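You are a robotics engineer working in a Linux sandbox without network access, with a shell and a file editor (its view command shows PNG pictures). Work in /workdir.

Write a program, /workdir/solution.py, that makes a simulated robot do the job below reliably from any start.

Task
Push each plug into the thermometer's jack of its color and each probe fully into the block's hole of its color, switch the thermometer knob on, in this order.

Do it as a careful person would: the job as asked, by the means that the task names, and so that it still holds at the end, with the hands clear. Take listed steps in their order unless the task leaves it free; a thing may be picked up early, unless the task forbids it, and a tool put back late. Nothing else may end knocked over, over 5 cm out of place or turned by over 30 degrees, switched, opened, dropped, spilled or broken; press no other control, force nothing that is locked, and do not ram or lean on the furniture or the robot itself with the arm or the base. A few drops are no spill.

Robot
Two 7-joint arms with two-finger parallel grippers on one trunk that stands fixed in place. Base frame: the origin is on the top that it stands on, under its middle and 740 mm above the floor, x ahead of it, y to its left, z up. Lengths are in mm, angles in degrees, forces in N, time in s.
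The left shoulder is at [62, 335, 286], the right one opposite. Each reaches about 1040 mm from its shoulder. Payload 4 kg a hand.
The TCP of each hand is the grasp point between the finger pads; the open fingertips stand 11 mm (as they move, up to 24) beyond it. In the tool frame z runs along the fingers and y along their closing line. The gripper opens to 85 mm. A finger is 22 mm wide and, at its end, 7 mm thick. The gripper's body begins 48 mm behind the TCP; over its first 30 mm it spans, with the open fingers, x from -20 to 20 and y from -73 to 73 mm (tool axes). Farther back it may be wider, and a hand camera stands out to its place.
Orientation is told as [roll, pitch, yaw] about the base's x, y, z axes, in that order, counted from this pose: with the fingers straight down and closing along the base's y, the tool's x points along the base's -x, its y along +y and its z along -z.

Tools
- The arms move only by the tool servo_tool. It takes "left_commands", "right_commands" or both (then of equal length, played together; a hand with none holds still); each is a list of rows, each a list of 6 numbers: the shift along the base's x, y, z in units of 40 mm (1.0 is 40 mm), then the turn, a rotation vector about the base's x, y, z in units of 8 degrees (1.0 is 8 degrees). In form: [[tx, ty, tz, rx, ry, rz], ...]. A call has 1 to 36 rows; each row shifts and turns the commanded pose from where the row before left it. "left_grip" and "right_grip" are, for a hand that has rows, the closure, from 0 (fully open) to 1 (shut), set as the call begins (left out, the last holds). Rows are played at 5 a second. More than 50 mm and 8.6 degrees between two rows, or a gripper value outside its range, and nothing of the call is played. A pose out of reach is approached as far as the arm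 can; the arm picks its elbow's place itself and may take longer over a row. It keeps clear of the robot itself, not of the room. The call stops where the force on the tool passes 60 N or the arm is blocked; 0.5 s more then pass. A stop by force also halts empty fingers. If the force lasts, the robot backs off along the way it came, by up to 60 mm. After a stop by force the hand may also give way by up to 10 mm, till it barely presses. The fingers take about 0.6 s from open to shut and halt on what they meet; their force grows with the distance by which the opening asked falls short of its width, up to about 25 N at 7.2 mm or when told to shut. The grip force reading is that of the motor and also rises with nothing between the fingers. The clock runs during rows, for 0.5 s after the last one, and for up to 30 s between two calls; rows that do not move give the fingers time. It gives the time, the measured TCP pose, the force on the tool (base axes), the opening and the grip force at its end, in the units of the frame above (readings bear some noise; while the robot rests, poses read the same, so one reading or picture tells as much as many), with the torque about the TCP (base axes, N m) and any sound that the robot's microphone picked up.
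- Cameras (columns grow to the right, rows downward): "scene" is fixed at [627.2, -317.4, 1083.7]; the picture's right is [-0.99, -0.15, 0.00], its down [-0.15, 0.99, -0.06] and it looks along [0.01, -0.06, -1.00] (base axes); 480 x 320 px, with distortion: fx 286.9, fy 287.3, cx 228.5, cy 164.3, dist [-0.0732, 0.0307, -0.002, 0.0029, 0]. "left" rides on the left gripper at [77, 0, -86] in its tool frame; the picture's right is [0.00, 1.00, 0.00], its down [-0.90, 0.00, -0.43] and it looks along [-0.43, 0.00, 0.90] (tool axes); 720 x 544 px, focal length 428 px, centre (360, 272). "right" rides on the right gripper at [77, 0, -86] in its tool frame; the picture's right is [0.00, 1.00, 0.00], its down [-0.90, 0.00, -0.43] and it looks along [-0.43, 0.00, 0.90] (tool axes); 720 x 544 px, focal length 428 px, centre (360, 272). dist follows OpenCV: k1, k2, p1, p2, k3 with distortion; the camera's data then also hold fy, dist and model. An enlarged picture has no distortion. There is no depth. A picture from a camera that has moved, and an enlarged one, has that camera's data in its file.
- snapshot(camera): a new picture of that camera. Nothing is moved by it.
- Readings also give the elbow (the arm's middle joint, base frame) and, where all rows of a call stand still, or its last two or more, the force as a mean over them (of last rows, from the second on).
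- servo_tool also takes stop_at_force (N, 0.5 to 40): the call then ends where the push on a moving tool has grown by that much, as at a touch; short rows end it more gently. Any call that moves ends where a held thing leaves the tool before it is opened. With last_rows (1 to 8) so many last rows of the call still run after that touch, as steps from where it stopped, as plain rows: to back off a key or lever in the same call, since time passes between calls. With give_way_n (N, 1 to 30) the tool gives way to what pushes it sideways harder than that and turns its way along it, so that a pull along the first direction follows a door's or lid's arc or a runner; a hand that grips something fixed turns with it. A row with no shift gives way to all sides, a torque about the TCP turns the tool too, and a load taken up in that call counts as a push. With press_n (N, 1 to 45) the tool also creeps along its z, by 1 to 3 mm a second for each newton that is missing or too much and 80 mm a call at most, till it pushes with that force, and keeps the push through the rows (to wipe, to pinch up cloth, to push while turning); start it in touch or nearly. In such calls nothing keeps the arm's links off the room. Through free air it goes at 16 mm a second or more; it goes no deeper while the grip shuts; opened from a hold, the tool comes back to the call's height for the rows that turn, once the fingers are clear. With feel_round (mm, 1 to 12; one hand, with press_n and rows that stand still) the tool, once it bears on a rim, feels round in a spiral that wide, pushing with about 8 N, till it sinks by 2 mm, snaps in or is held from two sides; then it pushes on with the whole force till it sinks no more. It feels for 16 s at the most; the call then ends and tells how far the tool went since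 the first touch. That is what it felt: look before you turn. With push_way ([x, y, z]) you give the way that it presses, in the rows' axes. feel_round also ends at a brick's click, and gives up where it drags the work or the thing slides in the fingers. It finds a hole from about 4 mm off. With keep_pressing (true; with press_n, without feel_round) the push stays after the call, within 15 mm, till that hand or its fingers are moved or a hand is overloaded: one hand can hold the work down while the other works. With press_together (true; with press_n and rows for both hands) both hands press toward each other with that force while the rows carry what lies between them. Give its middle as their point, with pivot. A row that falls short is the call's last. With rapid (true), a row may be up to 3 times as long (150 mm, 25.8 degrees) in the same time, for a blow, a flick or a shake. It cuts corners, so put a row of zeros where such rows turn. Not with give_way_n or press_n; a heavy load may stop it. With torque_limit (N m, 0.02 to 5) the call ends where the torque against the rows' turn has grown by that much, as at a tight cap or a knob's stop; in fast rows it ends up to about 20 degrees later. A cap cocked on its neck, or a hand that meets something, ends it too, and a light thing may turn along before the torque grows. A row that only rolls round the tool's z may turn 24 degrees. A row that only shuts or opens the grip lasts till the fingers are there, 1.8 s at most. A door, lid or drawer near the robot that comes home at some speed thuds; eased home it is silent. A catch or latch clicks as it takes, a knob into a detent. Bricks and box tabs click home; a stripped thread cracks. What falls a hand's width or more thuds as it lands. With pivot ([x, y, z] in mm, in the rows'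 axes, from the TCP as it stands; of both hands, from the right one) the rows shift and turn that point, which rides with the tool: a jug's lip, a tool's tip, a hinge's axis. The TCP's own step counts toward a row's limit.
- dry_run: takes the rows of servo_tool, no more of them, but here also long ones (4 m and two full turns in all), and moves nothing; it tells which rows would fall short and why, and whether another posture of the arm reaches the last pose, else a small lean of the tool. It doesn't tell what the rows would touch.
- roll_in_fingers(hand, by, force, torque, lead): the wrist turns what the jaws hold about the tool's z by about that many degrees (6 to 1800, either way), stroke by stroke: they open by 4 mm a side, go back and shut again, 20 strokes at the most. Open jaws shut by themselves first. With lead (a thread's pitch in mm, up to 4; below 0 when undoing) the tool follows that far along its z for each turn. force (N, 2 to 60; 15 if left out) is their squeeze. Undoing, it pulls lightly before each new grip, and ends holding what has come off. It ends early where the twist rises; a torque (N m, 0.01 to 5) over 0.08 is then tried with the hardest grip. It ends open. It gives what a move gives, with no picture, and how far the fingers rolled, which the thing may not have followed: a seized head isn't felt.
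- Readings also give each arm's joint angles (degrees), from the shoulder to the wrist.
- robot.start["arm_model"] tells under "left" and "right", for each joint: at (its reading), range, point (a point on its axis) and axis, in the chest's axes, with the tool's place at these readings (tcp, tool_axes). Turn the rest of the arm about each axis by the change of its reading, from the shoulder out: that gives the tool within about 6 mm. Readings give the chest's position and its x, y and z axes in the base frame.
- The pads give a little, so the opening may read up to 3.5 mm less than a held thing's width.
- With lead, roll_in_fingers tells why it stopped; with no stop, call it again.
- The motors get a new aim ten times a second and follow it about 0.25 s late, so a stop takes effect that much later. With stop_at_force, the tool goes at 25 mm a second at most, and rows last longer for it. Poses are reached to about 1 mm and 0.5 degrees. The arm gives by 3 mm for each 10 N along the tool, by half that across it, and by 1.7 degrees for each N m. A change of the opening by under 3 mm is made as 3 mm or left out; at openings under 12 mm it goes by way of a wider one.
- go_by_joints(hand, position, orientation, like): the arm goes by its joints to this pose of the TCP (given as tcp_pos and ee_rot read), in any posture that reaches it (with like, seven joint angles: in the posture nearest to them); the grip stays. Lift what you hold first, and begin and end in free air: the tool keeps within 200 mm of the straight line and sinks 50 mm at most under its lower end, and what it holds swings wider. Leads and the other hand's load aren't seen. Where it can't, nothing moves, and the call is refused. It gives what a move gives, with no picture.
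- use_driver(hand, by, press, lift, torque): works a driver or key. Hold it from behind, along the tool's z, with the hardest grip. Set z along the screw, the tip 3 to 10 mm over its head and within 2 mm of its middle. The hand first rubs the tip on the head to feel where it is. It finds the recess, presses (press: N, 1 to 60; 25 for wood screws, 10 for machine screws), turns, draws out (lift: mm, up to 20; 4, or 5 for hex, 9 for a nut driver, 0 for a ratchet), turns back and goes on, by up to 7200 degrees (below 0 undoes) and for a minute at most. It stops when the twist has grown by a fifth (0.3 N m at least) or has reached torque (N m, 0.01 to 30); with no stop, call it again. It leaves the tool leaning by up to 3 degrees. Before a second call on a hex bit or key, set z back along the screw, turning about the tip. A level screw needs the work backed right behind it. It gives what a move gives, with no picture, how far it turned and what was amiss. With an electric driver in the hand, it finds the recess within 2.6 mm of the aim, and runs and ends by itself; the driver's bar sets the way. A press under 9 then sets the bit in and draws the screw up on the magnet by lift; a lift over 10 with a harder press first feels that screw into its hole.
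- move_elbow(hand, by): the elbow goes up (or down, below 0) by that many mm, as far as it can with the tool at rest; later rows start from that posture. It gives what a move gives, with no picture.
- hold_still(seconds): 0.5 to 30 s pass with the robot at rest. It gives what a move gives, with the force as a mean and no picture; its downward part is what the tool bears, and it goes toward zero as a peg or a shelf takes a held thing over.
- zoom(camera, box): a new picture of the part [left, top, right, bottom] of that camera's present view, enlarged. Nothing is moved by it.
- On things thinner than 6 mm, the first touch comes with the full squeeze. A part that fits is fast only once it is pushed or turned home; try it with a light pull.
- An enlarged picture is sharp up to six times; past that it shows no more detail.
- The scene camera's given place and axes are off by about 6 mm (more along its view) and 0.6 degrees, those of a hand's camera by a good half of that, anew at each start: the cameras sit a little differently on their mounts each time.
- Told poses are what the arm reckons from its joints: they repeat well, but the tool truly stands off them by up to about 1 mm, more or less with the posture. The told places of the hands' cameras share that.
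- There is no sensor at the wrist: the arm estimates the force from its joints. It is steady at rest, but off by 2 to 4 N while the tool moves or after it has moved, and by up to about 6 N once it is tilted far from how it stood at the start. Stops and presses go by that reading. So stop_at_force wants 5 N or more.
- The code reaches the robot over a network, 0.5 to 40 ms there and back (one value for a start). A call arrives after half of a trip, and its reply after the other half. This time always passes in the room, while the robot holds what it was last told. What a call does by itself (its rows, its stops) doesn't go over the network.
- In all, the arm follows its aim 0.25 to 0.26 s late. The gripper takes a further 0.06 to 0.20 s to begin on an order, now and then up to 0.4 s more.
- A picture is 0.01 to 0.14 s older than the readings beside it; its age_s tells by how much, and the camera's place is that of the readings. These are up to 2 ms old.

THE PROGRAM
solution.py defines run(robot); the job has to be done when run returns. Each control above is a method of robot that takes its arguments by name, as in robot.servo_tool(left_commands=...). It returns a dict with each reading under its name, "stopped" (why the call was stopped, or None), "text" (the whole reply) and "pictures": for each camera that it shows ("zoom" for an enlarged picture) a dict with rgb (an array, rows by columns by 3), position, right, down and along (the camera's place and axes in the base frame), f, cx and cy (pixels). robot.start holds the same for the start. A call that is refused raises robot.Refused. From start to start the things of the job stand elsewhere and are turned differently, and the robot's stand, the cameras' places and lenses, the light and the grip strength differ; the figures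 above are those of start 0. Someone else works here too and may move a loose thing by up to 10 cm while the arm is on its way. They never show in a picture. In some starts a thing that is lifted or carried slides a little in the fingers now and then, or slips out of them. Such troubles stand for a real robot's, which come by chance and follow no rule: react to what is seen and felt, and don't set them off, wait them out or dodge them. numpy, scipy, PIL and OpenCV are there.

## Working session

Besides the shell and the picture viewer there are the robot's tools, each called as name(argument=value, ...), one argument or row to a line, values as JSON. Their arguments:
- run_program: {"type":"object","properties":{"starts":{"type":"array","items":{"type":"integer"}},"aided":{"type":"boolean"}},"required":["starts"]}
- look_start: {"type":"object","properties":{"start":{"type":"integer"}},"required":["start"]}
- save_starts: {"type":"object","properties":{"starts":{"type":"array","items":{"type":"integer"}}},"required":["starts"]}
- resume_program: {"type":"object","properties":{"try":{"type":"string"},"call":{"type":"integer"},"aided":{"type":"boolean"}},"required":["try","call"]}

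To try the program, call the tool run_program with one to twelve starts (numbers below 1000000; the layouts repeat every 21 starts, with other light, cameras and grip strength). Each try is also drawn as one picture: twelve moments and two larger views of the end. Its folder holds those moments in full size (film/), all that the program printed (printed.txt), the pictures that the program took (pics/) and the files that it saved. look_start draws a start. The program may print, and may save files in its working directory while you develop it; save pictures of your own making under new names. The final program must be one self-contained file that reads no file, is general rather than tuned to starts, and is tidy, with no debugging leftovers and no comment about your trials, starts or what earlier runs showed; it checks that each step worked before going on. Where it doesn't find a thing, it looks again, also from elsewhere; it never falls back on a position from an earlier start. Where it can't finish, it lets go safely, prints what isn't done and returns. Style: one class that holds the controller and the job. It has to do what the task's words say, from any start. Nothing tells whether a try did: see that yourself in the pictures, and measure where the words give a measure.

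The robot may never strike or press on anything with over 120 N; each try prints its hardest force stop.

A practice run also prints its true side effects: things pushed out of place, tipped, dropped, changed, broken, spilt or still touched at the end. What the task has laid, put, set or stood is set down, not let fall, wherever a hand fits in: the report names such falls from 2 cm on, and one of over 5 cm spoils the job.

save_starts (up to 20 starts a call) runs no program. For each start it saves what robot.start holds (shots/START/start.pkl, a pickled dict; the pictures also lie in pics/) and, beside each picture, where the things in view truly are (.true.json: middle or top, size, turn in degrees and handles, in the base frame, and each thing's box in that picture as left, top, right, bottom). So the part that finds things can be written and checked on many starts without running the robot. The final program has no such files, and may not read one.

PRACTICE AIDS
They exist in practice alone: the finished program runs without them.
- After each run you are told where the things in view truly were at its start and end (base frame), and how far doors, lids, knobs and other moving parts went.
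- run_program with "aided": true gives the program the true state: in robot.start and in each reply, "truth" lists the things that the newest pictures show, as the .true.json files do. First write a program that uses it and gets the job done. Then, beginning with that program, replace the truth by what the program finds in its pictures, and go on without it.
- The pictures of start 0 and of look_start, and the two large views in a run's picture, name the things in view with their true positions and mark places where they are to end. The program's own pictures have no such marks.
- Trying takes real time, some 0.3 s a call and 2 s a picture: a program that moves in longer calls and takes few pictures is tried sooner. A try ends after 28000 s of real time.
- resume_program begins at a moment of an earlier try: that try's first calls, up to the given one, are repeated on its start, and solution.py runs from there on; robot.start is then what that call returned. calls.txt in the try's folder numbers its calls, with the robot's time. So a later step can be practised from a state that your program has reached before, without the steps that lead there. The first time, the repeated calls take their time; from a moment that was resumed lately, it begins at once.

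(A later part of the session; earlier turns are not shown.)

```bash
cd /workdir && sed -n 1,420p src/e_job.py
```

```text
    # ------------------------------------------------------------------ gripping

    def grip(self, part, lean, twist, slide, roll=0):
        """A grip from above, with the pads' lowest corner just clear of what the part lies on.

        The hand leans toward the cord, is twisted about the vertical and rolled about the part.
        It grips at `slide` from the middle of the body, which may be out on the pin or the cord.
        """
        size = self.PARTS[part.kind]
        side = self.unit(UP - part.axis * part.axis[2])
        along = self.turn(side, twist) @ part.axis
        axes = self.leaning(along, self.turn(along, roll) @ side, lean)
        width, play = (2.4, 19) if slide > size.half else (4.0, 11) if slide < -size.half else (2 * size.radius, 11)
        square = 180 * round(twist / 180)
        skew = np.radians(abs(twist - square))
        opening = width / np.cos(skew) + 20 * np.tan(skew) + (7 if roll else play)
        cos, sin = np.cos(np.radians(lean)), np.sin(np.radians(lean))
        x = np.clip(lean / 6, -6, 6) if abs(lean) < 50 else np.sign(lean) * 7.5
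        depth = size.radius - 0.7 - (opening / 2 + 6) * np.tan(np.radians(abs(roll)))
        spot, point = part.centre + slide * part.axis, np.array([x, 0, 24 + (11 * abs(sin) - x * sin - depth) / cos])
        return Record(lean=lean, twist=twist, square=square, slide=slide, roll=roll, point=point, width=width,
                      opening=opening, spot=spot, pose=(spot - axes @ point, axes))

    def in_tool(self, part, pose):
        return Record(colour=part.colour, kind=part.kind, centre=(part.centre - pose[0]) @ pose[1],
                      axis=part.axis @ pose[1])

    def in_room(self, part, pose):
        return Record(colour=part.colour, kind=part.kind, centre=pose[0] + pose[1] @ part.centre,
                      axis=pose[1] @ part.axis)

    def grip_risk(self, part, grip, views, spare=3):
        """What the fingers would meet besides the part: other parts, and cords in the views."""
        fingers, body = self.hand_balls(grip.opening)
        above = grip.pose[0] + 55 * UP, grip.pose[1]
        if self.posture(grip.pose, 2 * spare) is None or self.posture(above, 2 * spare) is None:
            return None
        grip.room = min(self.clearance(grip.pose, body) - 1,
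                        self.clearance((grip.pose[0] + spare * UP, grip.pose[1]), fingers, False) + 2)
        if grip.room < spare:
            return None
        closing = grip.pose[1][:, 1]
        ground = (grip.spot - 3 * UP + np.linspace(-1, 1, 25)[:, None, None] * closing * (grip.opening / 2 + 8)
                  + np.linspace(-9, 9, 9)[None, :, None] * np.cross(closing, UP))
        risk = self.strain(grip.pose) + sum(80 for miss in self.missed if np.linalg.norm(grip.spot - miss) < 7)
        risk += sum(10 * max(0, 4 - self.rod_distance(ground.reshape(-1, 3), other).min())
                    for name, other in self.loose.items() if name != (part.colour, part.kind))
        for view in views:
            beside = self.outside(view.origin, self.unit(ground - view.origin).reshape(-1, 3), part) > 2
            risk += 250 / len(views) * sum(np.mean(self.sample(view, mask, ground).ravel() * (beside | (name != part.colour)))
                                           for name, mask in view.masks.items())
            caught = self.foreign_area(view, part.colour, grip.spot, closing * (grip.opening / 2 + 2), 12 * np.cross(closing, UP))
            risk += 4 / len(views) * np.clip(caught - 18, 0, 60)
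        return risk

    def swings_free(self, part, grip):
        """Whether a part keeps off the racks as the closing fingers of a twisted grip turn it."""
        size = self.PARTS[part.kind]
        line = part.centre + np.outer(np.linspace(-size.half - size.pin, size.half + 14, 12), part.axis)
        balls = np.c_[line - grip.spot, np.full(12, 5.0)]
        gaps = [self.clearance((grip.spot, self.turn(UP, share * (grip.twist - grip.square))), balls, False)
                for share in (0, 0.5, 1)]
        return min(gaps) > min(gaps[0], 0) - 4

    def choose_grip(self, part, view, final, limit=np.inf):
        """The best grip for seating a part (`final`) or for merely moving it; None if none costs
        less than the limit."""
        if final:
            slides = (6, 3) if part.kind == "plug" else (7, 0, 12, -7)
            options = [(abs(lean - 33) * 0.8 + abs(twist) * 0.7 + abs(slide - slides[0]) * 0.6, lean, twist, slide)
                       for lean, twist, slide in product((33, 28, 38, 23), (0, -10, 10, -20, 20), slides)]
        else:
            slides = (0, 6, -6) if part.kind == "plug" else (0, -9, 9, -35, -48, -62)
            options = [(abs(lean) * 0.15 + abs(twist) * 0.6 + abs(slide) * 0.4 + abs(roll) * 2 + flip / 20,
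                        lean, twist + flip, slide, roll)
                       for lean, twist, slide, flip, roll in product(
                           (0, -20, 20, -35, 35, -45, -55, 50), (0, -15, 15, -28, 28, -40, 40, -50, 50),
                           slides, (0, 180), (0, -12, 12))
                       if not roll or abs(twist) < 20 and slide > -10]
            options += [(40 + abs(lean) * 0.15 + beyond / 2, lean, flip, self.PARTS[part.kind].half + beyond)
                        for lean, flip, beyond in product((0, -20, 20, -35, 35), (0, 180), (24, 32, 40))]
        best = None
        for cost, *option in sorted(options):
            if cost >= limit:
                break
            grip = self.grip(part, *option)
            risk = self.grip_risk(part, grip, [view])
            if risk is not None and cost + risk < limit and self.swings_free(part, grip):
                best, grip.cost, limit = grip, cost + risk, cost + risk
        return best

    def examine(self, part, view):
        """Fits a part that is raised or partly hidden, with two more looks. None if it is not there."""
        views = [view] + [self.look_at(part.centre, 250, 22, swing) for swing in (-50, 50)]
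        flipped = Record(**{**vars(part), "axis": -part.axis})
        found = min((self.fit_anyhow(views, guess) for guess in (part, flipped)), key=lambda fit: fit.misfit)
        return found if found.missing < 0.3 else None

    def inspect(self, name):
        """A loose part and a close view of it, or None twice. It is sought if it has gone."""
        for _ in range(2):
            if name not in self.loose:
                self.sweep([name])
            if name in self.loose:
                view = self.look_at(self.loose[name].centre, 250, 8)
                self.update_racks(view)
                if name in self.note_parts(view, self.COLOURS):
                    return self.loose[name], view
                del self.loose[name]
        self.sweep([name], 3)
        doubtful = [(part.misfit, index, part) for index, view in enumerate(self.overview)
                    for part in self.find_parts(view, name[0], 1.5) if part.kind == name[1]]
        for _, index, guess in sorted(doubtful, key=lambda entry: entry[0])[:3]:
            part = self.examine(guess, self.overview[index])
            if part:
                self.loose[name] = part
                return part, self.look_at(part.centre, 250, 8)
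        return None, None

    def hover(self, part, view, grip):
        """Goes over a part and checks its place from there. Returns the part as it then appears."""
        self.open_to(max(grip.opening, 45))
        self.travel((grip.pose[0] + 55 * UP, grip.pose[1]), self.safe_height())
        found = self.fit_anyhow([view, self.look()], part)
        if found.missing > 0.45:
            raise self.Setback("it no longer lies where it was seen")
        return found

    def pick(self, part, grip):
        """Grips a part from just above it and lifts it."""
        self.open_to(grip.opening)
        self.settle((grip.pose[0] + 16 * UP, grip.pose[1]), grip.point)
        if self.lower(19, 8):
            self.shift(0.7 * UP)
        self.play([], rest=4, right_grip=1.0)
        if not grip.width - 2 < self.opening < grip.width + 1.2:
            self.missed.append(grip.spot)
            self.open_to(grip.opening)
            self.shift(-55 * self.axes[:, 2])
            raise self.Setback("the fingers did not close on it alone")
        straight = self.grip(part, grip.lean, grip.square, grip.slide, grip.roll)
        self.held = self.in_tool(part, (straight.pose[0] + self.tcp - grip.pose[0], straight.pose[1]))
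        self.held.centre[1], self.held_width = 0.0, grip.width
        self.sources[part.colour, part.kind], self.upward = part, self.axes[2]
        self.loose.pop((part.colour, part.kind), None)
        self.shift(45 * UP, 12)
        self.check_hold()

    def snagged(self, grip):
        """Whether another lead's cord lies on the body of the part that has just been lifted."""
        size, part = self.PARTS[self.held.kind], self.in_room(self.held, (self.tcp, self.axes))
        return grip.slide < size.half and self.foreign_area(
            self.look(), part.colour, part.centre, (size.radius - 0.5) * self.axes[:, 1], (size.half - 3) * part.axis) > 40

    def take(self, name, for_seating):
        """Finds a part and picks it up. Returns whether the grip serves for seating it,
        or None where it cannot be seen or gripped."""
        part, view = self.inspect(name)
        for chance in range(3):
            if part is None:
                return None
            final = for_seating and self.choose_grip(part, view, True)
            grip = self.choose_grip(part, view, False, final.cost - 50 if final else np.inf) or final
            if not grip:
                part = None if chance else self.examine(part, view)
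                continue
            seen, part, final = part, self.hover(part, view, grip), grip is final
            grip = self.grip(part, grip.lean, grip.twist, grip.slide, grip.roll)
            if np.linalg.norm(part.centre - seen.centre) < 6 and self.grip_risk(part, grip, [], 0) is not None:
                self.pick(part, grip)
                if self.regrips[name] > 2 or not self.snagged(grip):
                    return final
                self.regrips[name] += 1
                self.missed += [part.centre + slide * part.axis for slide in (-9, 0, 9, grip.slide)]
                self.let_go(part)
                return self.take(name, for_seating)
        if part:
            raise self.Setback("it lies otherwise than it seemed")

    def laying(self, part):
        """The grip in which the hand lays what it holds as `part`, leaning as it did to take it."""
        side = self.unit(np.cross(self.held.axis, self.upward))
        axes = (np.stack([part.axis, np.cross(part.axis, UP), UP], 1)
                @ np.stack([self.held.axis, side, np.cross(side, self.held.axis)]))
        return Record(pose=(part.centre - axes @ self.held.centre, axes), opening=self.held_width + 14,
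                      spot=part.centre + (20 * UP - self.held.centre) @ self.held.axis * part.axis)

    def lying(self, point, axis):
        """The held part as it would lie on the table at a point."""
        return Record(colour=self.held.colour, kind=self.held.kind, axis=axis,
                      centre=point * (1, 1, 0) + self.PARTS[self.held.kind].radius * UP)

    def spots_in_front(self, source):
        """Places before the thermometer for an end of a loose lead, each with its cost."""
        cord = source.centre + 60 * source.axis
        trail = self.bearing(cord - self.table_point(0, 60))
        for along, inward, yaw in product(range(-200, 181, 20), range(50, 111, 10), range(-15, 196, 15)):
            part = self.lying(self.table_point(along, inward), self.heading(self.table.yaw + yaw))
            yield (0.5 * abs(self.wrap(self.table.yaw + yaw - trail)) + 0.12 * np.linalg.norm(part.centre - cord)
                   + max(0, 50 - np.linalg.norm(part.centre - source.centre))), part

    def spots_beside(self, source):
        """Places at and near the one that a part was taken from, each with its cost."""
        for along, inward in product(range(-60, 61, 10), range(-60, 41, 20)):
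            point = source.centre + along * self.table.along + inward * self.table.inward
            yield np.hypot(along, inward) / 2, self.lying(point, self.unit(source.axis * (1, 1, 0)))

    def spots_around(self, others):
        """Places for a plugged lead's probe from which its cord runs straight to its plug, clear of
        the other leads and rather toward the thermometer's nearer end; each with its cost."""
        meter = self.racks["plug"]
        jack = self.socket(meter, self.held.colour)
        side = 1 if meter.order.index(self.held.colour) > 2 else -1
        for direction, distance, skew in product(range(-195, 16, 5), range(250, 129, -20), (0, -25, 25, -50, 50)):
            way = self.heading(meter.yaw + direction)
            part = self.lying(jack * (1, 1, 0) + distance * way, self.turn(UP, skew) @ -way)
            if self.span[0] < (part.centre - self.table.front) @ self.table.along < self.span[1]:
                cord = part.centre - np.outer(np.arange(0, distance - 50, 8), way)
                yield (0.2 * abs(220 - distance) + 0.5 * abs(skew) + 60 * max(0, 0.3 - side * way @ self.table.along)
                       + 150 * max(0, 0.35 + way @ self.table.inward)
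                       + 10 * sum(max(0, 18 - self.rod_distance(cord, other, 130).min()) for other in others)), part

    def raise_cord(self, axes):
        """Holds a probe high over its plug, so that its cord comes off whatever it lies on."""
        jack = self.socket(self.racks["plug"], self.held.colour) + 40 * UP
        toward = self.unit((self.shoulder - jack) * (1, 1, 0))
        for slant, turned in product(np.radians((12, 25, 40)), (axes, self.axes)):
            end = jack + self.SLACK_REACH * (np.cos(slant) * UP + np.sin(slant) * toward)
            pose = end - turned @ (self.held.centre + 30 * self.held.axis), turned
            if self.posture(pose, 10) is not None and self.route(pose, self.CARRY_HEIGHT["probe"]):
                return self.travel(pose, self.CARRY_HEIGHT["probe"])

    def lay_down(self, choices=None):
        """Lays the held part on a free spot of the table, where it can be gripped for seating."""
        colour, kind = self.held.colour, self.held.kind
        size, height, source = self.PARTS[kind], self.CARRY_HEIGHT[kind], self.sources[colour, kind]
        plugged, others, spots = (colour, "plug") in self.seated, list(self.loose.values()), [(400, 0, source)]
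        if plugged and len(self.seated) < len(self.COLOURS):
            # Where its plug was taken from, the next plug will be laid.
            others.append(self.sources[colour, "plug"])
        for cost, part in choices or (self.spots_around(others) if plugged else self.spots_in_front(source)):
            line = part.centre + np.outer(np.linspace(-size.half - size.pin, size.half + 35, 12), part.axis)
            inward = (line - self.table.front) @ self.table.inward
            edge = min(inward.min() + size.pin / 3, inward[int(size.pin / 14):].min())
            if edge > 25 and not any(self.within(rack, line, 22).any() for rack in self.racks.values()):
                crowd = sum(max(0, 35 - self.rod_distance(line, other).min()) for other in others)
                spots.append((cost + 2 * crowd + 1.5 * max(0, 55 - edge), len(spots), part))
        best = None
        for cost, _, part in sorted(spots):
            if best and cost >= best[0]:
                break
            laying = self.laying(part)
            risks = [self.grip_risk(part, laying, self.overview)]
            if risks[0] is None:
                continue
            for angle in (-20, 0, 20):
                turned = Record(**{**vars(part), "axis": self.turn(UP, angle) @ part.axis})
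                grip = self.grip(turned, 28, 0, 6)
                risk = self.grip_risk(turned, grip, self.overview)
                risks.append(500 if risk is None else risk + 6 * max(0, 12 - grip.room))
            cost, above = cost + np.mean(risks), (laying.pose[0] + 30 * UP, laying.pose[1])
            if (best is None or cost < best[0]) and self.route(above, height):
                best = cost, part, above
        if best is None:
            raise self.Setback("there is no free spot to lay it down")
        _, part, above = best
        if plugged:
            self.raise_cord(above[1])
        self.travel(above, height)
        self.let_go(part)

    def let_go(self, part):
        """Lowers the held part on to the table, to lie as `part`, and draws the hand away."""
        height = self.in_room(self.held, (self.tcp, self.axes)).centre[2] - part.centre[2]
        self.lower(height + 6, height - 8)
        self.loose[part.colour, part.kind], self.held = part, None
        self.open_to(self.held_width + 14)
        self.shift(-30 * self.axes[:, 2] + 45 * UP)

    def haul_in(self, colour):
        """Pulls a plugged lead's probe, which hangs over the table's edge, back on to the table."""
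        jack = self.socket(self.racks["plug"], colour) + 40 * UP
        middle = (jack - self.racks["plug"].centre) @ self.table.along
        views = [self.look_at(self.table_point(middle, 20), 330, 20, swing) for swing in (-50, 50)]
        edge = np.array([[self.table_point(middle + along, 12) + height * UP for along in range(-220, 221)]
                         for height in range(2, 22)])
        shown = np.min([self.sample(view, view.masks[colour] * view.open, edge) for view in views], 0)
        if shown.max() < 0.6:
            raise self.Setback("there is no way to grip it")
        spot = edge.reshape(-1, 3)[shown.argmax()] * (1, 1, 0) + self.PARTS["probe"].radius * UP
        part = Record(colour=colour, kind="probe", centre=spot - 60 * self.table.inward, axis=self.table.inward)
        grip = self.grip(part, 0, 0, 60)
        self.open_to(45)
        self.travel((grip.pose[0] + 55 * UP, grip.pose[1]), self.safe_height())
        self.pick(part, grip)
        self.held.centre = grip.point
        # The hand swings up round the plug till the whole probe is over the edge, and comes down sideways.
        span, hinge = 0.92 * (spot - jack), self.unit(np.cross(spot - jack, UP))
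        length, side = np.linalg.norm(span), np.copysign(1, middle) * self.table.along - 0.15 * self.table.inward
        self.carry(jack + self.turn(hinge, 2 * np.degrees(np.arcsin(min((self.LEAD - length) / (2 * length), 0.88)))) @ span)
        for slope in np.radians((40, 5)):
            self.carry(jack + length * (np.cos(slope) * side + np.sin(slope) * UP))
        self.held = None
        self.open_to(45)
        self.shift(60 * UP)

    def tow(self, name):
        """Brings an end of a lead that is hidden or out of reach forward, by its cord or its other end."""
        other = name[0], "plug" if name[1] == "probe" else "probe"
        if other in self.seated:
            self.haul_in(name[0])
        elif self.take(other, False) is None:
            raise self.Setback("there is no way to grip it")
        else:
            self.lay_down()
        self.loose.pop(name, None)

    # ------------------------------------------------------------------ seating

    def tip(self, part):
        size = self.PARTS[part.kind]
        return part.centre - (size.half + size.pin) * part.axis

    def tip_height(self, hole):
        return (self.tcp + self.axes @ self.tip(self.held))[2] - hole[2]

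    def upright(self, point, back, held=None):
        """The pose that stands the held part upright, tip at a point, with the hand toward `back`."""
        held = held or self.held
        side = self.unit(np.cross((0, 1, 0), held.axis))
        axes = np.stack([UP, back, np.cross(UP, back)], 1) @ np.stack([held.axis, side, np.cross(held.axis, side)])
        return point - axes @ self.tip(held), axes

    def approach_side(self, hole, slant, held=None):
        """The level direction, as near to `slant` from the front as may be, from which the hand
        comes to a socket."""
        held, options = held or self.held, []
        size = self.PARTS[held.kind]
        balls = np.vstack(self.hand_balls(2 * size.radius + 12))
        for swing in range(-40, 61, 5):
            back = self.heading(self.racks[held.kind].yaw - 90 + swing)
            poses = [self.upright(hole + offset, back, held) for offset in (-size.pin * UP, 30 * UP, 60 * UP + 60 * back)]
            gap = self.clearance((poses[0][0] + 2 * UP, poses[0][1]), balls)
            if gap > -3 and all(self.posture(pose, 10) is not None for pose in poses):
                options.append((abs(swing - slant) + 12 * max(0, 3 - gap), swing, back))
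        if not options:
            raise self.Setback("the hand cannot come to its socket")
        return min(options)[2]

    def touch_top(self, hole, back, sides):
        """Feels for the rack's top beside a hole, and corrects the held part's place by it.

        What a picture leaves open is the distance, so the part is shifted along the line of sight.
        """
        heights = []
        for side in sides:
            self.move(self.upright(hole + 11 * UP + 6.5 * side * np.cross(UP, back), back), about=self.tip(self.held))
            if not self.lower(26, 5, self.FEELING_STEP[self.held.kind]):
                self.shift(26 * UP)
                raise self.Setback("its tip does not meet the socket")
            heights.append(self.tip_height(hole) + 0.15 * self.load())
            self.shift(5 * UP)
            self.check_hold()
        sight = self.unit(self.tip(self.held) - self.CAMERA)
        self.held.centre = self.held.centre - sight * min(heights) / (self.axes @ sight)[2]

    def brush(self, hole, back, radius):
        """Pushes cords away from a hole with the held part's tip, in a spiral just over the top."""
        tcp, axes = self.upright(hole + 0.8 * UP, back)
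        self.settle((tcp, axes), self.tip(self.held))
        turns = np.linspace(0, 3, 46)
        spiral = np.minimum(turns / 2, 1)[:, None] * radius * self.heading(self.bearing(back) + 360 * turns)
        self.play([(tcp + offset, axes) for offset in spiral])
        self.shift(15 * UP)

    def approach(self, slant):
        """Brings the held part upright before its socket, and measures the rack from there."""
        colour, kind = self.held.colour, self.held.kind
        for farther in (0, 50):
            hole = self.socket(self.racks[kind], colour)
            back = self.approach_side(hole, slant)
            poses = [self.upright(hole + (55 + farther / 2) * UP + distance * back, back)
                     for distance in range((90 if kind == "plug" else 145) + farther, 40, -15)]
            self.travel(next((pose for pose in poses if self.posture(pose, 10) is not None), poses[-1]),
                        self.CARRY_HEIGHT[kind])
            view = self.look()
            if kind in self.update_racks(view):
                break
        return view

    def aim(self, brushing):
        """Brings the held part's tip over its socket. Returns the socket, the hand's side and a view.

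        A cord falls away from the hand. A probe's would fall across its own hole, unless the hand
        comes at a slant that turns its arch outward. Other cords are brushed off if `brushing`,
        a radius, says so or one shows there.
        """
        name = colour, kind = self.held.colour, self.held.kind
        slant = -35 if kind == "plug" and colour in self.from_right else 0
        first = self.approach(slant)
        if kind == "probe":
            slant = -40 * self.arch_side(first)
            first = self.approach(slant)
        hole, brushed, self.slants[name] = self.socket(self.racks[kind], colour), 0, slant
        for chance in range(5, -1, -1):
            back = self.approach_side(hole, slant)
            offset = 7 * np.cross(UP, back) + 5 * back if kind == "probe" else -4 * back
            self.travel(self.upright(hole + 24 * UP + offset, back), self.tcp[2])
            second = self.look()
            seen = self.find_hole(second, colour, hole, 7 if kind == "plug" else 3)
            hole = hole if seen is None else seen
            before, part = self.tip(self.held), self.fit_held(first, second, hole)
            if self.opening < 0.925 * self.held_width and not self.regrips[name]:
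                self.regrips[name] += 1
                raise self.Setback("it has slid to the very tips of the fingers")
            if part.misfit > 250:
                raise self.Setback("it does not sit well in the fingers")
            self.held = self.in_tool(part, second.tool)
            if chance and np.linalg.norm(np.cross(self.tip(self.held) - before, self.held.axis)) > 5:
                continue
```

```bash
cd /workdir && sed -n 420,903p src/e_job.py
```

```text
                continue
            if not brushing and brushed < 2 and self.cords_near(second, colour, hole, 0, 8.5):
                brushing = 12 if kind == "plug" else 14 + 8 * brushed
            self.touch_top(hole, back, (1, -1) if brushing else (-1,))
            if not (brushing and chance):
                break
            self.brush(hole, back, brushing)
            brushing, brushed = 0, brushed + 1
        return hole, back, second

    def sight_point(self, hole, back, view):
        """Checks a held probe's point against its hole, close up, and corrects its tilt in the pads."""
        self.settle(self.upright(hole + 3.5 * UP - 5.8 * np.cross(UP, back), back), self.tip(self.held))
        view = self.look_closely(view, self.tip(self.held))
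        part = self.in_room(self.held, view.tool)
        step, seen = self.find_point(view, part), self.find_hole(view, part.colour, hole, 2.4)
        if step is not None:
            part.axis = self.unit(part.centre - self.tip(part) - step - (0 if seen is None else hole - seen))
            self.held = self.in_tool(part, view.tool)

    def enter(self, hole, back, view):
        """Lowers the held part's tip into the hole. True if it went in."""
        kind = self.held.kind
        inside = -3.5 if kind == "plug" else -6.5
        for _ in range(3):
            if kind == "probe":
                self.sight_point(hole, back, view)
            self.settle(self.upright(hole + 4 * UP, back), self.tip(self.held))
            height = self.tip_height(hole)
            if not self.lower(height + 9, height - 3, self.FEELING_STEP[kind]) or self.tip_height(hole) < inside:
                return True
            if kind == "plug":
                rim = self.tcp[2]
                self.press(9, rest=3, feel_round=4)
                self.check_hold()
                return self.tip_height(hole) < inside and rim - self.tcp[2] > 2.5
            self.shift((3.5 - self.tip_height(hole)) * UP)
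        return False

    def press_home(self, hole, force=16):
        """Presses the held part down, yielding to side forces, and rocks it while it sticks."""
        pin, share = self.PARTS[self.held.kind].pin, 1.0 if self.held.kind == "plug" else 0.5
        if self.tip_height(hole) > 12 - pin:
            self.shift(-(self.tip_height(hole) + pin - 6) * UP, 4, stop_at_force=12)
        ahead = self.unit(self.axes[:, 2] * (1, 1, 0))
        tilts = [share * (pitch * np.cross(UP, ahead) + roll * ahead) for pitch, roll in self.ROCKING]
        rocked = np.zeros(3)
        for _ in range(16):
            spin = Rotation.from_rotvec(tilts[0] - rocked, degrees=True).as_matrix()
            give = np.clip((self.force - self.unloaded) * (0.4, 0.4, 0), -1.5, 1.5)
            pose, rocked, height = (hole + spin @ (self.tcp - hole) + give, spin @ self.axes), tilts[0], self.tcp[2]
            self.press(force, self.between((self.tcp, self.axes), pose, np.zeros(3), 2, 1.5), 5)
            self.check_hold()
            if self.load() < 0.7 * force or self.snapped and height - self.tcp[2] > 2:
                continue
            if self.snapped or len(tilts) == 1 or self.tip_height(hole) < -pin - 4:
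                break
            tilts.pop(0)
        self.ease_off()

    def let_stand(self):
        """Lets go of the part in its socket, and draws the hand back."""
        self.held = None
        self.open_to(27)
        self.shift(10 * UP)
        self.shift(-45 * self.axes[:, 2])

    def draw_out(self):
        """Lifts the held part off its socket. False if it is still in it and needs a fresh grip.

        A socket holds harder than its rack weighs, but a part slides in it while it is twisted
        to and fro. It also creeps in the pads, by up to a third of the way.
        """
        colour, kind = self.held.colour, self.held.kind
        hole, axes = self.socket(self.racks[kind], colour), self.axes
        tip, way = self.tcp + axes @ self.tip(self.held), -1.35 * (self.PARTS[kind].loose + self.tip_height(hole))
        toward_front = np.copysign(1, self.wrap(self.racks[kind].yaw + 90 - self.bearing(axes[:, 2])))
        twists = [self.turn(UP, toward_front * angle) @ axes for angle in (5, 10, 15, 20, 15, 10, 5, 0) * 4]
        for rise in np.arange(0, min(way, 26), 2.4):
            self.play([(tip + height * UP - turned @ self.tip(self.held), turned)
                       for height, turned in zip(np.linspace(rise, rise + 2.4, 32), twists)])
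            self.check_hold()
        while way < 26 and self.tip_height(hole) < 25:
            low = self.tcp[2]
            self.shift((8 if self.tip_height(hole) < 0 else 28 - self.tip_height(hole)) * UP, 4)
            self.check_hold()
            if self.tip_height(hole) < 0 and self.load() < -4.5 or self.tcp[2] < low + 1:
                self.press(4, rest=15)
                return False
        if way < 26:
            self.seated.discard((colour, kind))
        return way < 26

    def seat(self):
        """Stands the held part over its socket, presses it in and lets go of it."""
        name = colour, kind = self.held.colour, self.held.kind
        for chance in range(self.pulls[name], self.pulls[name] + 4):
            hole, back, view = self.aim(((0, 0, 12, 12) if kind == "plug" else (0, 16, 22, 28))[min(chance, 3)])
            self.snapped = False
            if self.enter(hole, back, view):
                self.check_hold()
                self.seated.add(name)
                self.press_home(hole)
                out = 0 if self.snapped else self.standing_out(self.look(), colour, kind)
                if out is not None and out < min(self.PARTS[kind].pin - 4, 40):
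                    return self.let_stand()
            if not self.draw_out():
                self.seated.add(name)
                return self.let_stand()
        raise self.Setback("it does not go into its socket")

    def face(self, name):
        """Sets the hand before a seated part, ready to push on its end.

        Returns the hand's axes, its side, and how far the part is seen to stand out.
        """
        colour, kind = name
        size = self.PARTS[kind]
        for again in (False, True):
            end = self.socket(self.racks[kind], colour) + size.felt * UP
            for lean, swing in product((10, 14, 18, 26), (10, 0, 20, -10, 30)):
                back = self.heading(self.racks[kind].yaw - 90 + swing)
                axes = self.leaning(UP, back, lean)
                if self.posture((end + 5 * UP - axes @ self.CORNER, axes), 10) is not None:
                    break
            self.open_to(2 * size.radius + 13)
            self.travel((end + 40 * back + 22 * UP - axes @ self.CORNER, axes), self.tcp[2])
            view = self.look()
            measured, out = kind in self.update_racks(view), self.standing_out(view, colour, kind)
            if again or measured and out is not None:
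                return axes, back, max(out or 0, 2)
            self.look_down_on(name)

    def push_on_end(self, name, force):
        """Presses on a part's rear end with the fingertips on either side of its cord, which unlike
        a grip leaves it free to line up with its socket. Returns how far it then stands out, or
        None if the fingertips missed it.
        """
        size, (axes, back, seen) = self.PARTS[name[1]], self.face(name)
        end = self.socket(self.racks[name[1]], name[0]) + size.felt * UP
        tcp, out = end + (seen + 6) * UP - 5 * back - axes @ self.CORNER, -np.inf
        self.move((tcp + 35 * back, axes), right_grip=1 - (1.3 * size.radius + 1.4) / 85)
        self.settle((tcp, axes), self.CORNER)
        if self.lower((self.tcp + self.axes @ self.CORNER - end)[2] + 10, 2):
            self.press(force, rest=12)
            out = (self.tcp + self.axes @ self.CORNER - end)[2] + 0.06 * (self.load() - 5)
            self.ease_off()
        missed = out < -2.5 or self.opening > 2 * size.radius - 0.7
        self.let_stand()
        return None if missed else out

    def comes_home(self, name):
        """Pushes a seated part, harder the second time, and feels for its end. True once it is fully in."""
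        self.home.discard(name)
        for force in (None if self.snapped else 20, 30):
            if force:
                self.push_on_end(name, force)
            for _ in range(2):
                out = self.push_on_end(name, 9)
                if out is not None:
                    break
            if out is not None and out < 1.4:
                self.home.add(name)
                return True
        return False

    def grip_standing(self, name):
        """Grips a seated part from the other side than it was seated, so that its cord will fall
        differently the next time."""
        colour, kind = name
        size, part = self.PARTS[kind], Record(colour=colour, kind=kind, centre=np.zeros(3), axis=self.heading(0.0))
        grip = self.grip(part, 33, 0, 3)
        held = self.in_tool(part, grip.pose)
        for slant in (-self.slants[name], 0, 25, -25):
            out = self.face(name)[2]
            hole = self.socket(self.racks[kind], colour)
            tcp, axes = self.upright(hole + (out - size.pin) * UP, self.approach_side(hole, slant, held), held)
            self.travel((tcp + 10 * UP - 45 * axes[:, 2], axes), self.tcp[2])
            self.settle((tcp, axes), held.centre)
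            self.unloaded, self.held_width, self.upward = self.force, grip.width, grip.pose[1][2]
            self.play([], rest=4, right_grip=1.0)
            if abs(self.opening - grip.width) < 1.6:
                self.held = held
                return
            empty = self.opening < 0.3
            self.let_stand()
            if empty:
                self.seated.remove(name)
                raise self.Setback("it is not in its socket")
        raise self.Setback("it cannot be gripped in its socket")

    def take_out(self, name):
        """Draws a seated part out of its socket."""
        for _ in range(6):
            self.grip_standing(name)
            if self.draw_out():
                return
            self.let_stand()
        raise self.Setback("it does not come out of its socket")

    # ------------------------------------------------------------------ cords in the way

    def entangled(self, colour):
        """Whether a lead that lies as it was found may be linked with another loose one."""
        others = [other for other in self.COLOURS if other != colour and (other, "plug") not in self.seated]
        if not others or any(colour in name for name in self.sources):
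            return False
        plug = self.inspect((colour, "plug"))[0]
        if plug is None:
            return True
        middle = plug.centre + 110 * plug.axis
        return self.crosses(self.look_at(middle, 330, 8), colour, others, middle)

    def carry(self, point):
        """Takes the held part to a point or near it, with the hand tilted outward as its reach needs."""
        outward = self.unit((point - self.shoulder) * (1, 1, 0))
        hinge, tilt = self.unit(np.cross(self.axes[:, 2], outward)), self.angle_between(self.axes[:, 2], outward)
        for draw, share in product((0, 40, 80, 120), np.linspace(0, 1, 6)):
            axes = self.turn(hinge, share * tilt) @ self.axes
            pose = point - draw * outward - axes @ self.held.centre, axes
            if self.posture(pose, 10) is not None and self.route(pose, 0):
                return self.travel(pose)

    def lift_clear(self, colour):
        """Lifts a lead till it hangs free of the others, and lays it back on top of them.

        It is lifted by its probe, since the light plug slips through a loop that would hitch
        round the probe. The plug touches down near the table's edge and tips over inward.
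        """
        self.sweep([(colour, "probe")], 2)
        if self.take((colour, "probe"), False) is None:
            return
        probe = self.sources[colour, "probe"]
        self.loose.pop((colour, "plug"), None)
        lanes = {}
        for aside in range(-70, 71, 10):
            along = (probe.centre - self.racks["plug"].centre) @ self.table.along + aside
            lane = np.array([self.table_point(along, inward) for inward in range(60, 190, 10)])
            lanes[along] = (abs(aside - 45) / 10 + 99 * any(self.within(rack, lane, 30).any() for rack in self.racks.values())
                            + sum(max(0, 35 - self.rod_distance(lane, other).min()) for other in [probe, *self.loose.values()]))
        along = min(lanes, key=lanes.get)
        self.carry(probe.centre + 80 * probe.axis + (self.HANGING + 150) * UP)
        for inward, height in ((50, self.HANGING + 50), (200, self.HANGING - 80), (300, 150)):
            self.carry(self.table_point(along, inward) + height * UP)
        self.loose[colour, "plug"] = Record(colour=colour, kind="plug", axis=self.table.inward,
                                            centre=self.table_point(along, 130) + self.PARTS["plug"].radius * UP)
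        self.lay_down(self.spots_beside(probe))

    def reach_down(self, pose):
        """Brings the hand straight down to a pose and grips there. False if it meets something."""
        self.open_to(30)
        self.travel((pose[0] + 60 * UP, pose[1]), self.safe_height())
        self.settle((pose[0] + 22 * UP, pose[1]), self.PADS)
        if self.lower(22, 22):
            return False
        self.play([], rest=4, right_grip=1.0)
        return True

    def turn_part(self, name, turn):
        """Turns a seated part about its axis, which swings its cord round, and presses so that it
        does not ride up. The hand stands as upright as its reach allows."""
        rack = self.racks[name[1]]
        spot = self.socket(rack, name[0]) + (self.PARTS[name[1]].height - 10) * UP
        for lean, middle in product((90, 80, 70, 60), (0, -25, -50)):
            turned = [self.leaning(UP, self.heading(rack.yaw - 90 + middle + angle), lean)
                      for angle in np.linspace(-turn / 2, turn / 2, 16)]
            poses = [(spot - axes @ self.PADS, axes) for axes in turned]
            if all(self.posture((tcp + height * UP, axes), 4) is not None for tcp, axes in poses for height in (0, 60)):
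                if self.reach_down(poses[0]):
                    self.home.discard(name)
                    self.press(10, poses, 3)
                    self.ease_off()
                    self.open_to(30)
                return self.shift(-70 * self.axes[:, 2])

    def look_down_on(self, name):
        """A view of a socket from above, in which its rack could be measured."""
        colour, kind = name
        self.open_to(85)
        for distance, tilt, swing in ((240, 0, 0), (300, 10, -40), (300, 10, 40), (420, 10, 0)):
            view = self.look_at(self.socket(self.racks[kind], colour), distance, tilt, swing)
            if kind in self.update_racks(view):
                return view
        raise self.Setback("its socket is not to be seen")

    def clear_socket(self, name):
        """Turns aside the seated parts whose cords arch over a socket."""
        colour, kind = name
        order, turns = self.racks[kind].order, Counter()
        for _ in range(3 if any(kind in part for part in self.seated) else 0):
            view, hole = self.look_down_on(name), self.socket(self.racks[kind], colour)
            # Glare can discolour a disc, but a cord also shows beside it.
            across = self.cords_near(view, colour, hole, 0, 12) & self.cords_near(view, colour, hole, 15.5, 21)
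            other = next((other for other in sorted(across) if (other, kind) in self.seated and turns[other] < 2), None)
            if other is None:
                return
            turns[other] += 1
            self.turn_part((other, kind), -80 if kind == "plug" or order.index(other) < order.index(colour) else 80)

    # ------------------------------------------------------------------ the leads

    def fetch(self, name):
        """Takes a part in the grip for seating, after laying it in a better place where needed."""
        self.open_to(85)
        self.sweep([name])
        if self.entangled(name[0]):
            self.lift_clear(name[0])
            self.sweep([name], 2)
        for _ in range(4):
            final = self.take(name, True)
            if final:
                return
            if final is None:
                self.tow(name)
            else:
                self.lay_down()
        raise self.Setback("it does not come to lie well")

    def install(self, name):
        """Seats one part. If it stays proud it is standing on a cord, and is seated afresh."""
        if name not in self.seated:
            with suppress(self.Setback):
                self.clear_socket(name)
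            self.fetch(name)
            self.seat()
        while not self.comes_home(name):
            if self.pulls[name] == 5:
                raise self.Setback("it does not go fully in")
            self.pulls[name] += 1
            self.take_out(name)
            if self.pulls[name] % 2 == 0:
                self.lay_down()
                self.fetch(name)
            self.seat()

    def park(self, name):
        """Lays a plugged lead's probe in front, which takes its cord out from between the racks."""
        self.open_to(85)
        self.sweep([name], 2)
        if self.take(name, False) is not None:
            self.lay_down()

    def recover(self):
        """After a setback, lays down what the hand still holds."""
        if self.held and (self.held.colour, self.held.kind) in self.seated:
            self.ease_off()
            self.let_stand()
        elif self.holding():
            try:
                self.lay_down()
            except self.troubles:
                self.lower(self.tcp[2], 5)
                self.open_to(45)
                self.shift(-30 * self.axes[:, 2] + 45 * UP)
        self.held = None

    def attempt(self, step, *subject):
        """Runs a step, a second time after a setback. True if it worked."""
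        for _ in range(2):
            try:
                step(*subject)
                return True
            except self.troubles as trouble:
                print(f"Setback in {step.__name__.replace('_', ' ')}", *np.ravel(subject), "-", trouble)
                self.recover()
        return False

    def install_all(self, kind, colours):
        """Brings the parts of a kind home in turn. One that fails waits till the others are done."""
        names = [(colour, kind) for colour in colours]
        for name in names * 3:
            if name not in self.home:
                self.attempt(self.install, name)
        if not self.home.issuperset(names):
            raise self.Setback(f"not every {kind} could be seated")

    def check_row(self, kind):
        """Looks along a rack, and sees once more to each part that does not seem to be home."""
        with suppress(*self.troubles):
            self.open_to(85)
            view = self.look_at(self.racks[kind].centre + 20 * UP, 230, 40)
            self.update_racks(view)
            for colour in self.COLOURS:
                out = self.standing_out(view, colour, kind)
                if out is None or out > 3:
                    self.home.discard((colour, kind))
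        self.install_all(kind, self.COLOURS)

    def lead_order(self):
        """The colours, side by side and from the thermometer outward, so that no cord is drawn
        over a plug that still lies on the table."""
        meter = self.racks["plug"]
        self.sweep([(colour, "plug") for colour in meter.order])
        known = [(thing.centre - self.table.front) @ self.table.along for thing in [*self.loose.values(), meter]]
        self.span = min(*known, known[-1] - 200) - 30, max(*known, known[-1] + 200) + 30
        along = {colour: (part.centre - meter.centre) @ self.table.along
                 for kind in ("probe", "plug") for (colour, other), part in self.loose.items() if other == kind}
        self.from_right = {colour for colour in meter.order if along.get(colour, np.inf) > 0}
        return sorted(meter.order, key=lambda colour: (colour in self.from_right, abs(along.get(colour, np.inf))))

    # ------------------------------------------------------------------ the knob

    def find_knob(self):
        """The knob's top, and how far it is turned from ON, by the white mark on its bar."""
        meter = self.racks["plug"]
        view = self.look_at(self.on_rack(meter, *self.KNOB_PLACE), 230, 10)
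        self.update_racks(view)
        meter = self.racks["plug"]
        top = self.on_rack(meter, *self.KNOB_PLACE) + (self.KNOB_TOP - meter.top) * UP
        centres = self.plane_grid(top, 3, 0.5).reshape(-1, 1, 3)
        best = (0.0,)
        for angle in range(-30, 121):
            along, across = self.heading(meter.yaw + angle), self.heading(meter.yaw + angle + 90)
            line = centres + np.outer(np.arange(3, 12.5), along)
            mark, left, right = (self.sample(view, view.shade, line + side * across) for side in (0, 3, -3))
            contrast = np.minimum(mark - np.maximum(left, right), 1.5).mean(1)
            best = max(best, (contrast.max(), angle, *centres[contrast.argmax(), 0]))
        if best[0] < 0.3:
            raise self.Setback("the knob's mark is not to be seen")
        return top, best[1]

    def switch_on(self):
        """Turns the knob by its bar till its mark points at ON."""
        for _ in range(4):
            self.open_to(85)
            top, angle = self.find_knob()
            if abs(angle) < 10:
                return
            for flip in (0, 180):
                poses = [(top + 17 * UP, self.leaning(self.heading(self.racks["plug"].yaw + flip + now), UP, 0))
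                         for now in (angle, -4)]
                if all(self.posture(pose, 10) is not None for pose in poses):
                    break
            if self.reach_down(poses[0]):
                self.play(self.between((self.tcp, self.axes), poses[1], np.zeros(3), 20, 4), torque_limit=0.5)
                self.open_to(30)
            self.shift(70 * UP)
        raise self.Setback("the knob does not turn to ON")

    # ------------------------------------------------------------------ the job

    def work(self):
        """Does the job's three steps, each only once the one before it is done."""
        if not self.attempt(self.survey):
            raise self.Setback("the work could not be surveyed")
        order = self.lead_order()
        # Cords come off in the reverse order of their laying, or they end up linked. Those from the
        # left lie lowest between the racks, and have to come out before any other spans that gap;
        # so those from the right are parked in front, the inner ones before the outermost is drawn
        # across them.
        parked = []
        for group in (order[:-1], order[-1:]):
            self.install_all("plug", group)
            for colour in reversed(group):
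                if colour in self.from_right:
                    self.attempt(self.park, (colour, "probe"))
                    parked.append(colour)
        self.check_row("plug")
        self.install_all("probe", [colour for colour in order[::-1] if colour not in parked] + parked[::-1])
        self.check_row("probe")
        # The cords have pulled on the plugs since, so those are checked once more.
        self.check_row("plug")
        self.switched_on = self.attempt(self.switch_on)

    def run(self):
        """Puts the left arm out of the way, works, withdraws and tells what is not done."""
        with suppress(self.robot.Refused):
            self.robot.go_by_joints(hand="left", position=[150, 20, 420], orientation=[0, 0, -30],
                                    like=[70, 0, 0, 100, 0, 80, 120])
        try:
            self.work()
        except self.troubles as trouble:
            print(f"Giving up: {trouble}.")
            self.recover()
        if self.racks:
            self.go_home()
        undone = [f"the {colour} {kind} is not fully in" for kind, colour in product(self.PARTS, self.COLOURS)
                  if (colour, kind) not in self.home]
        undone += [] if self.switched_on else ["the knob is not on"]
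        print(f"Not done: {'; '.join(undone)}." if undone else "All plugs and probes are in, and the knob is on.")


def run(robot):
    ThermometerJob(robot).run()
```

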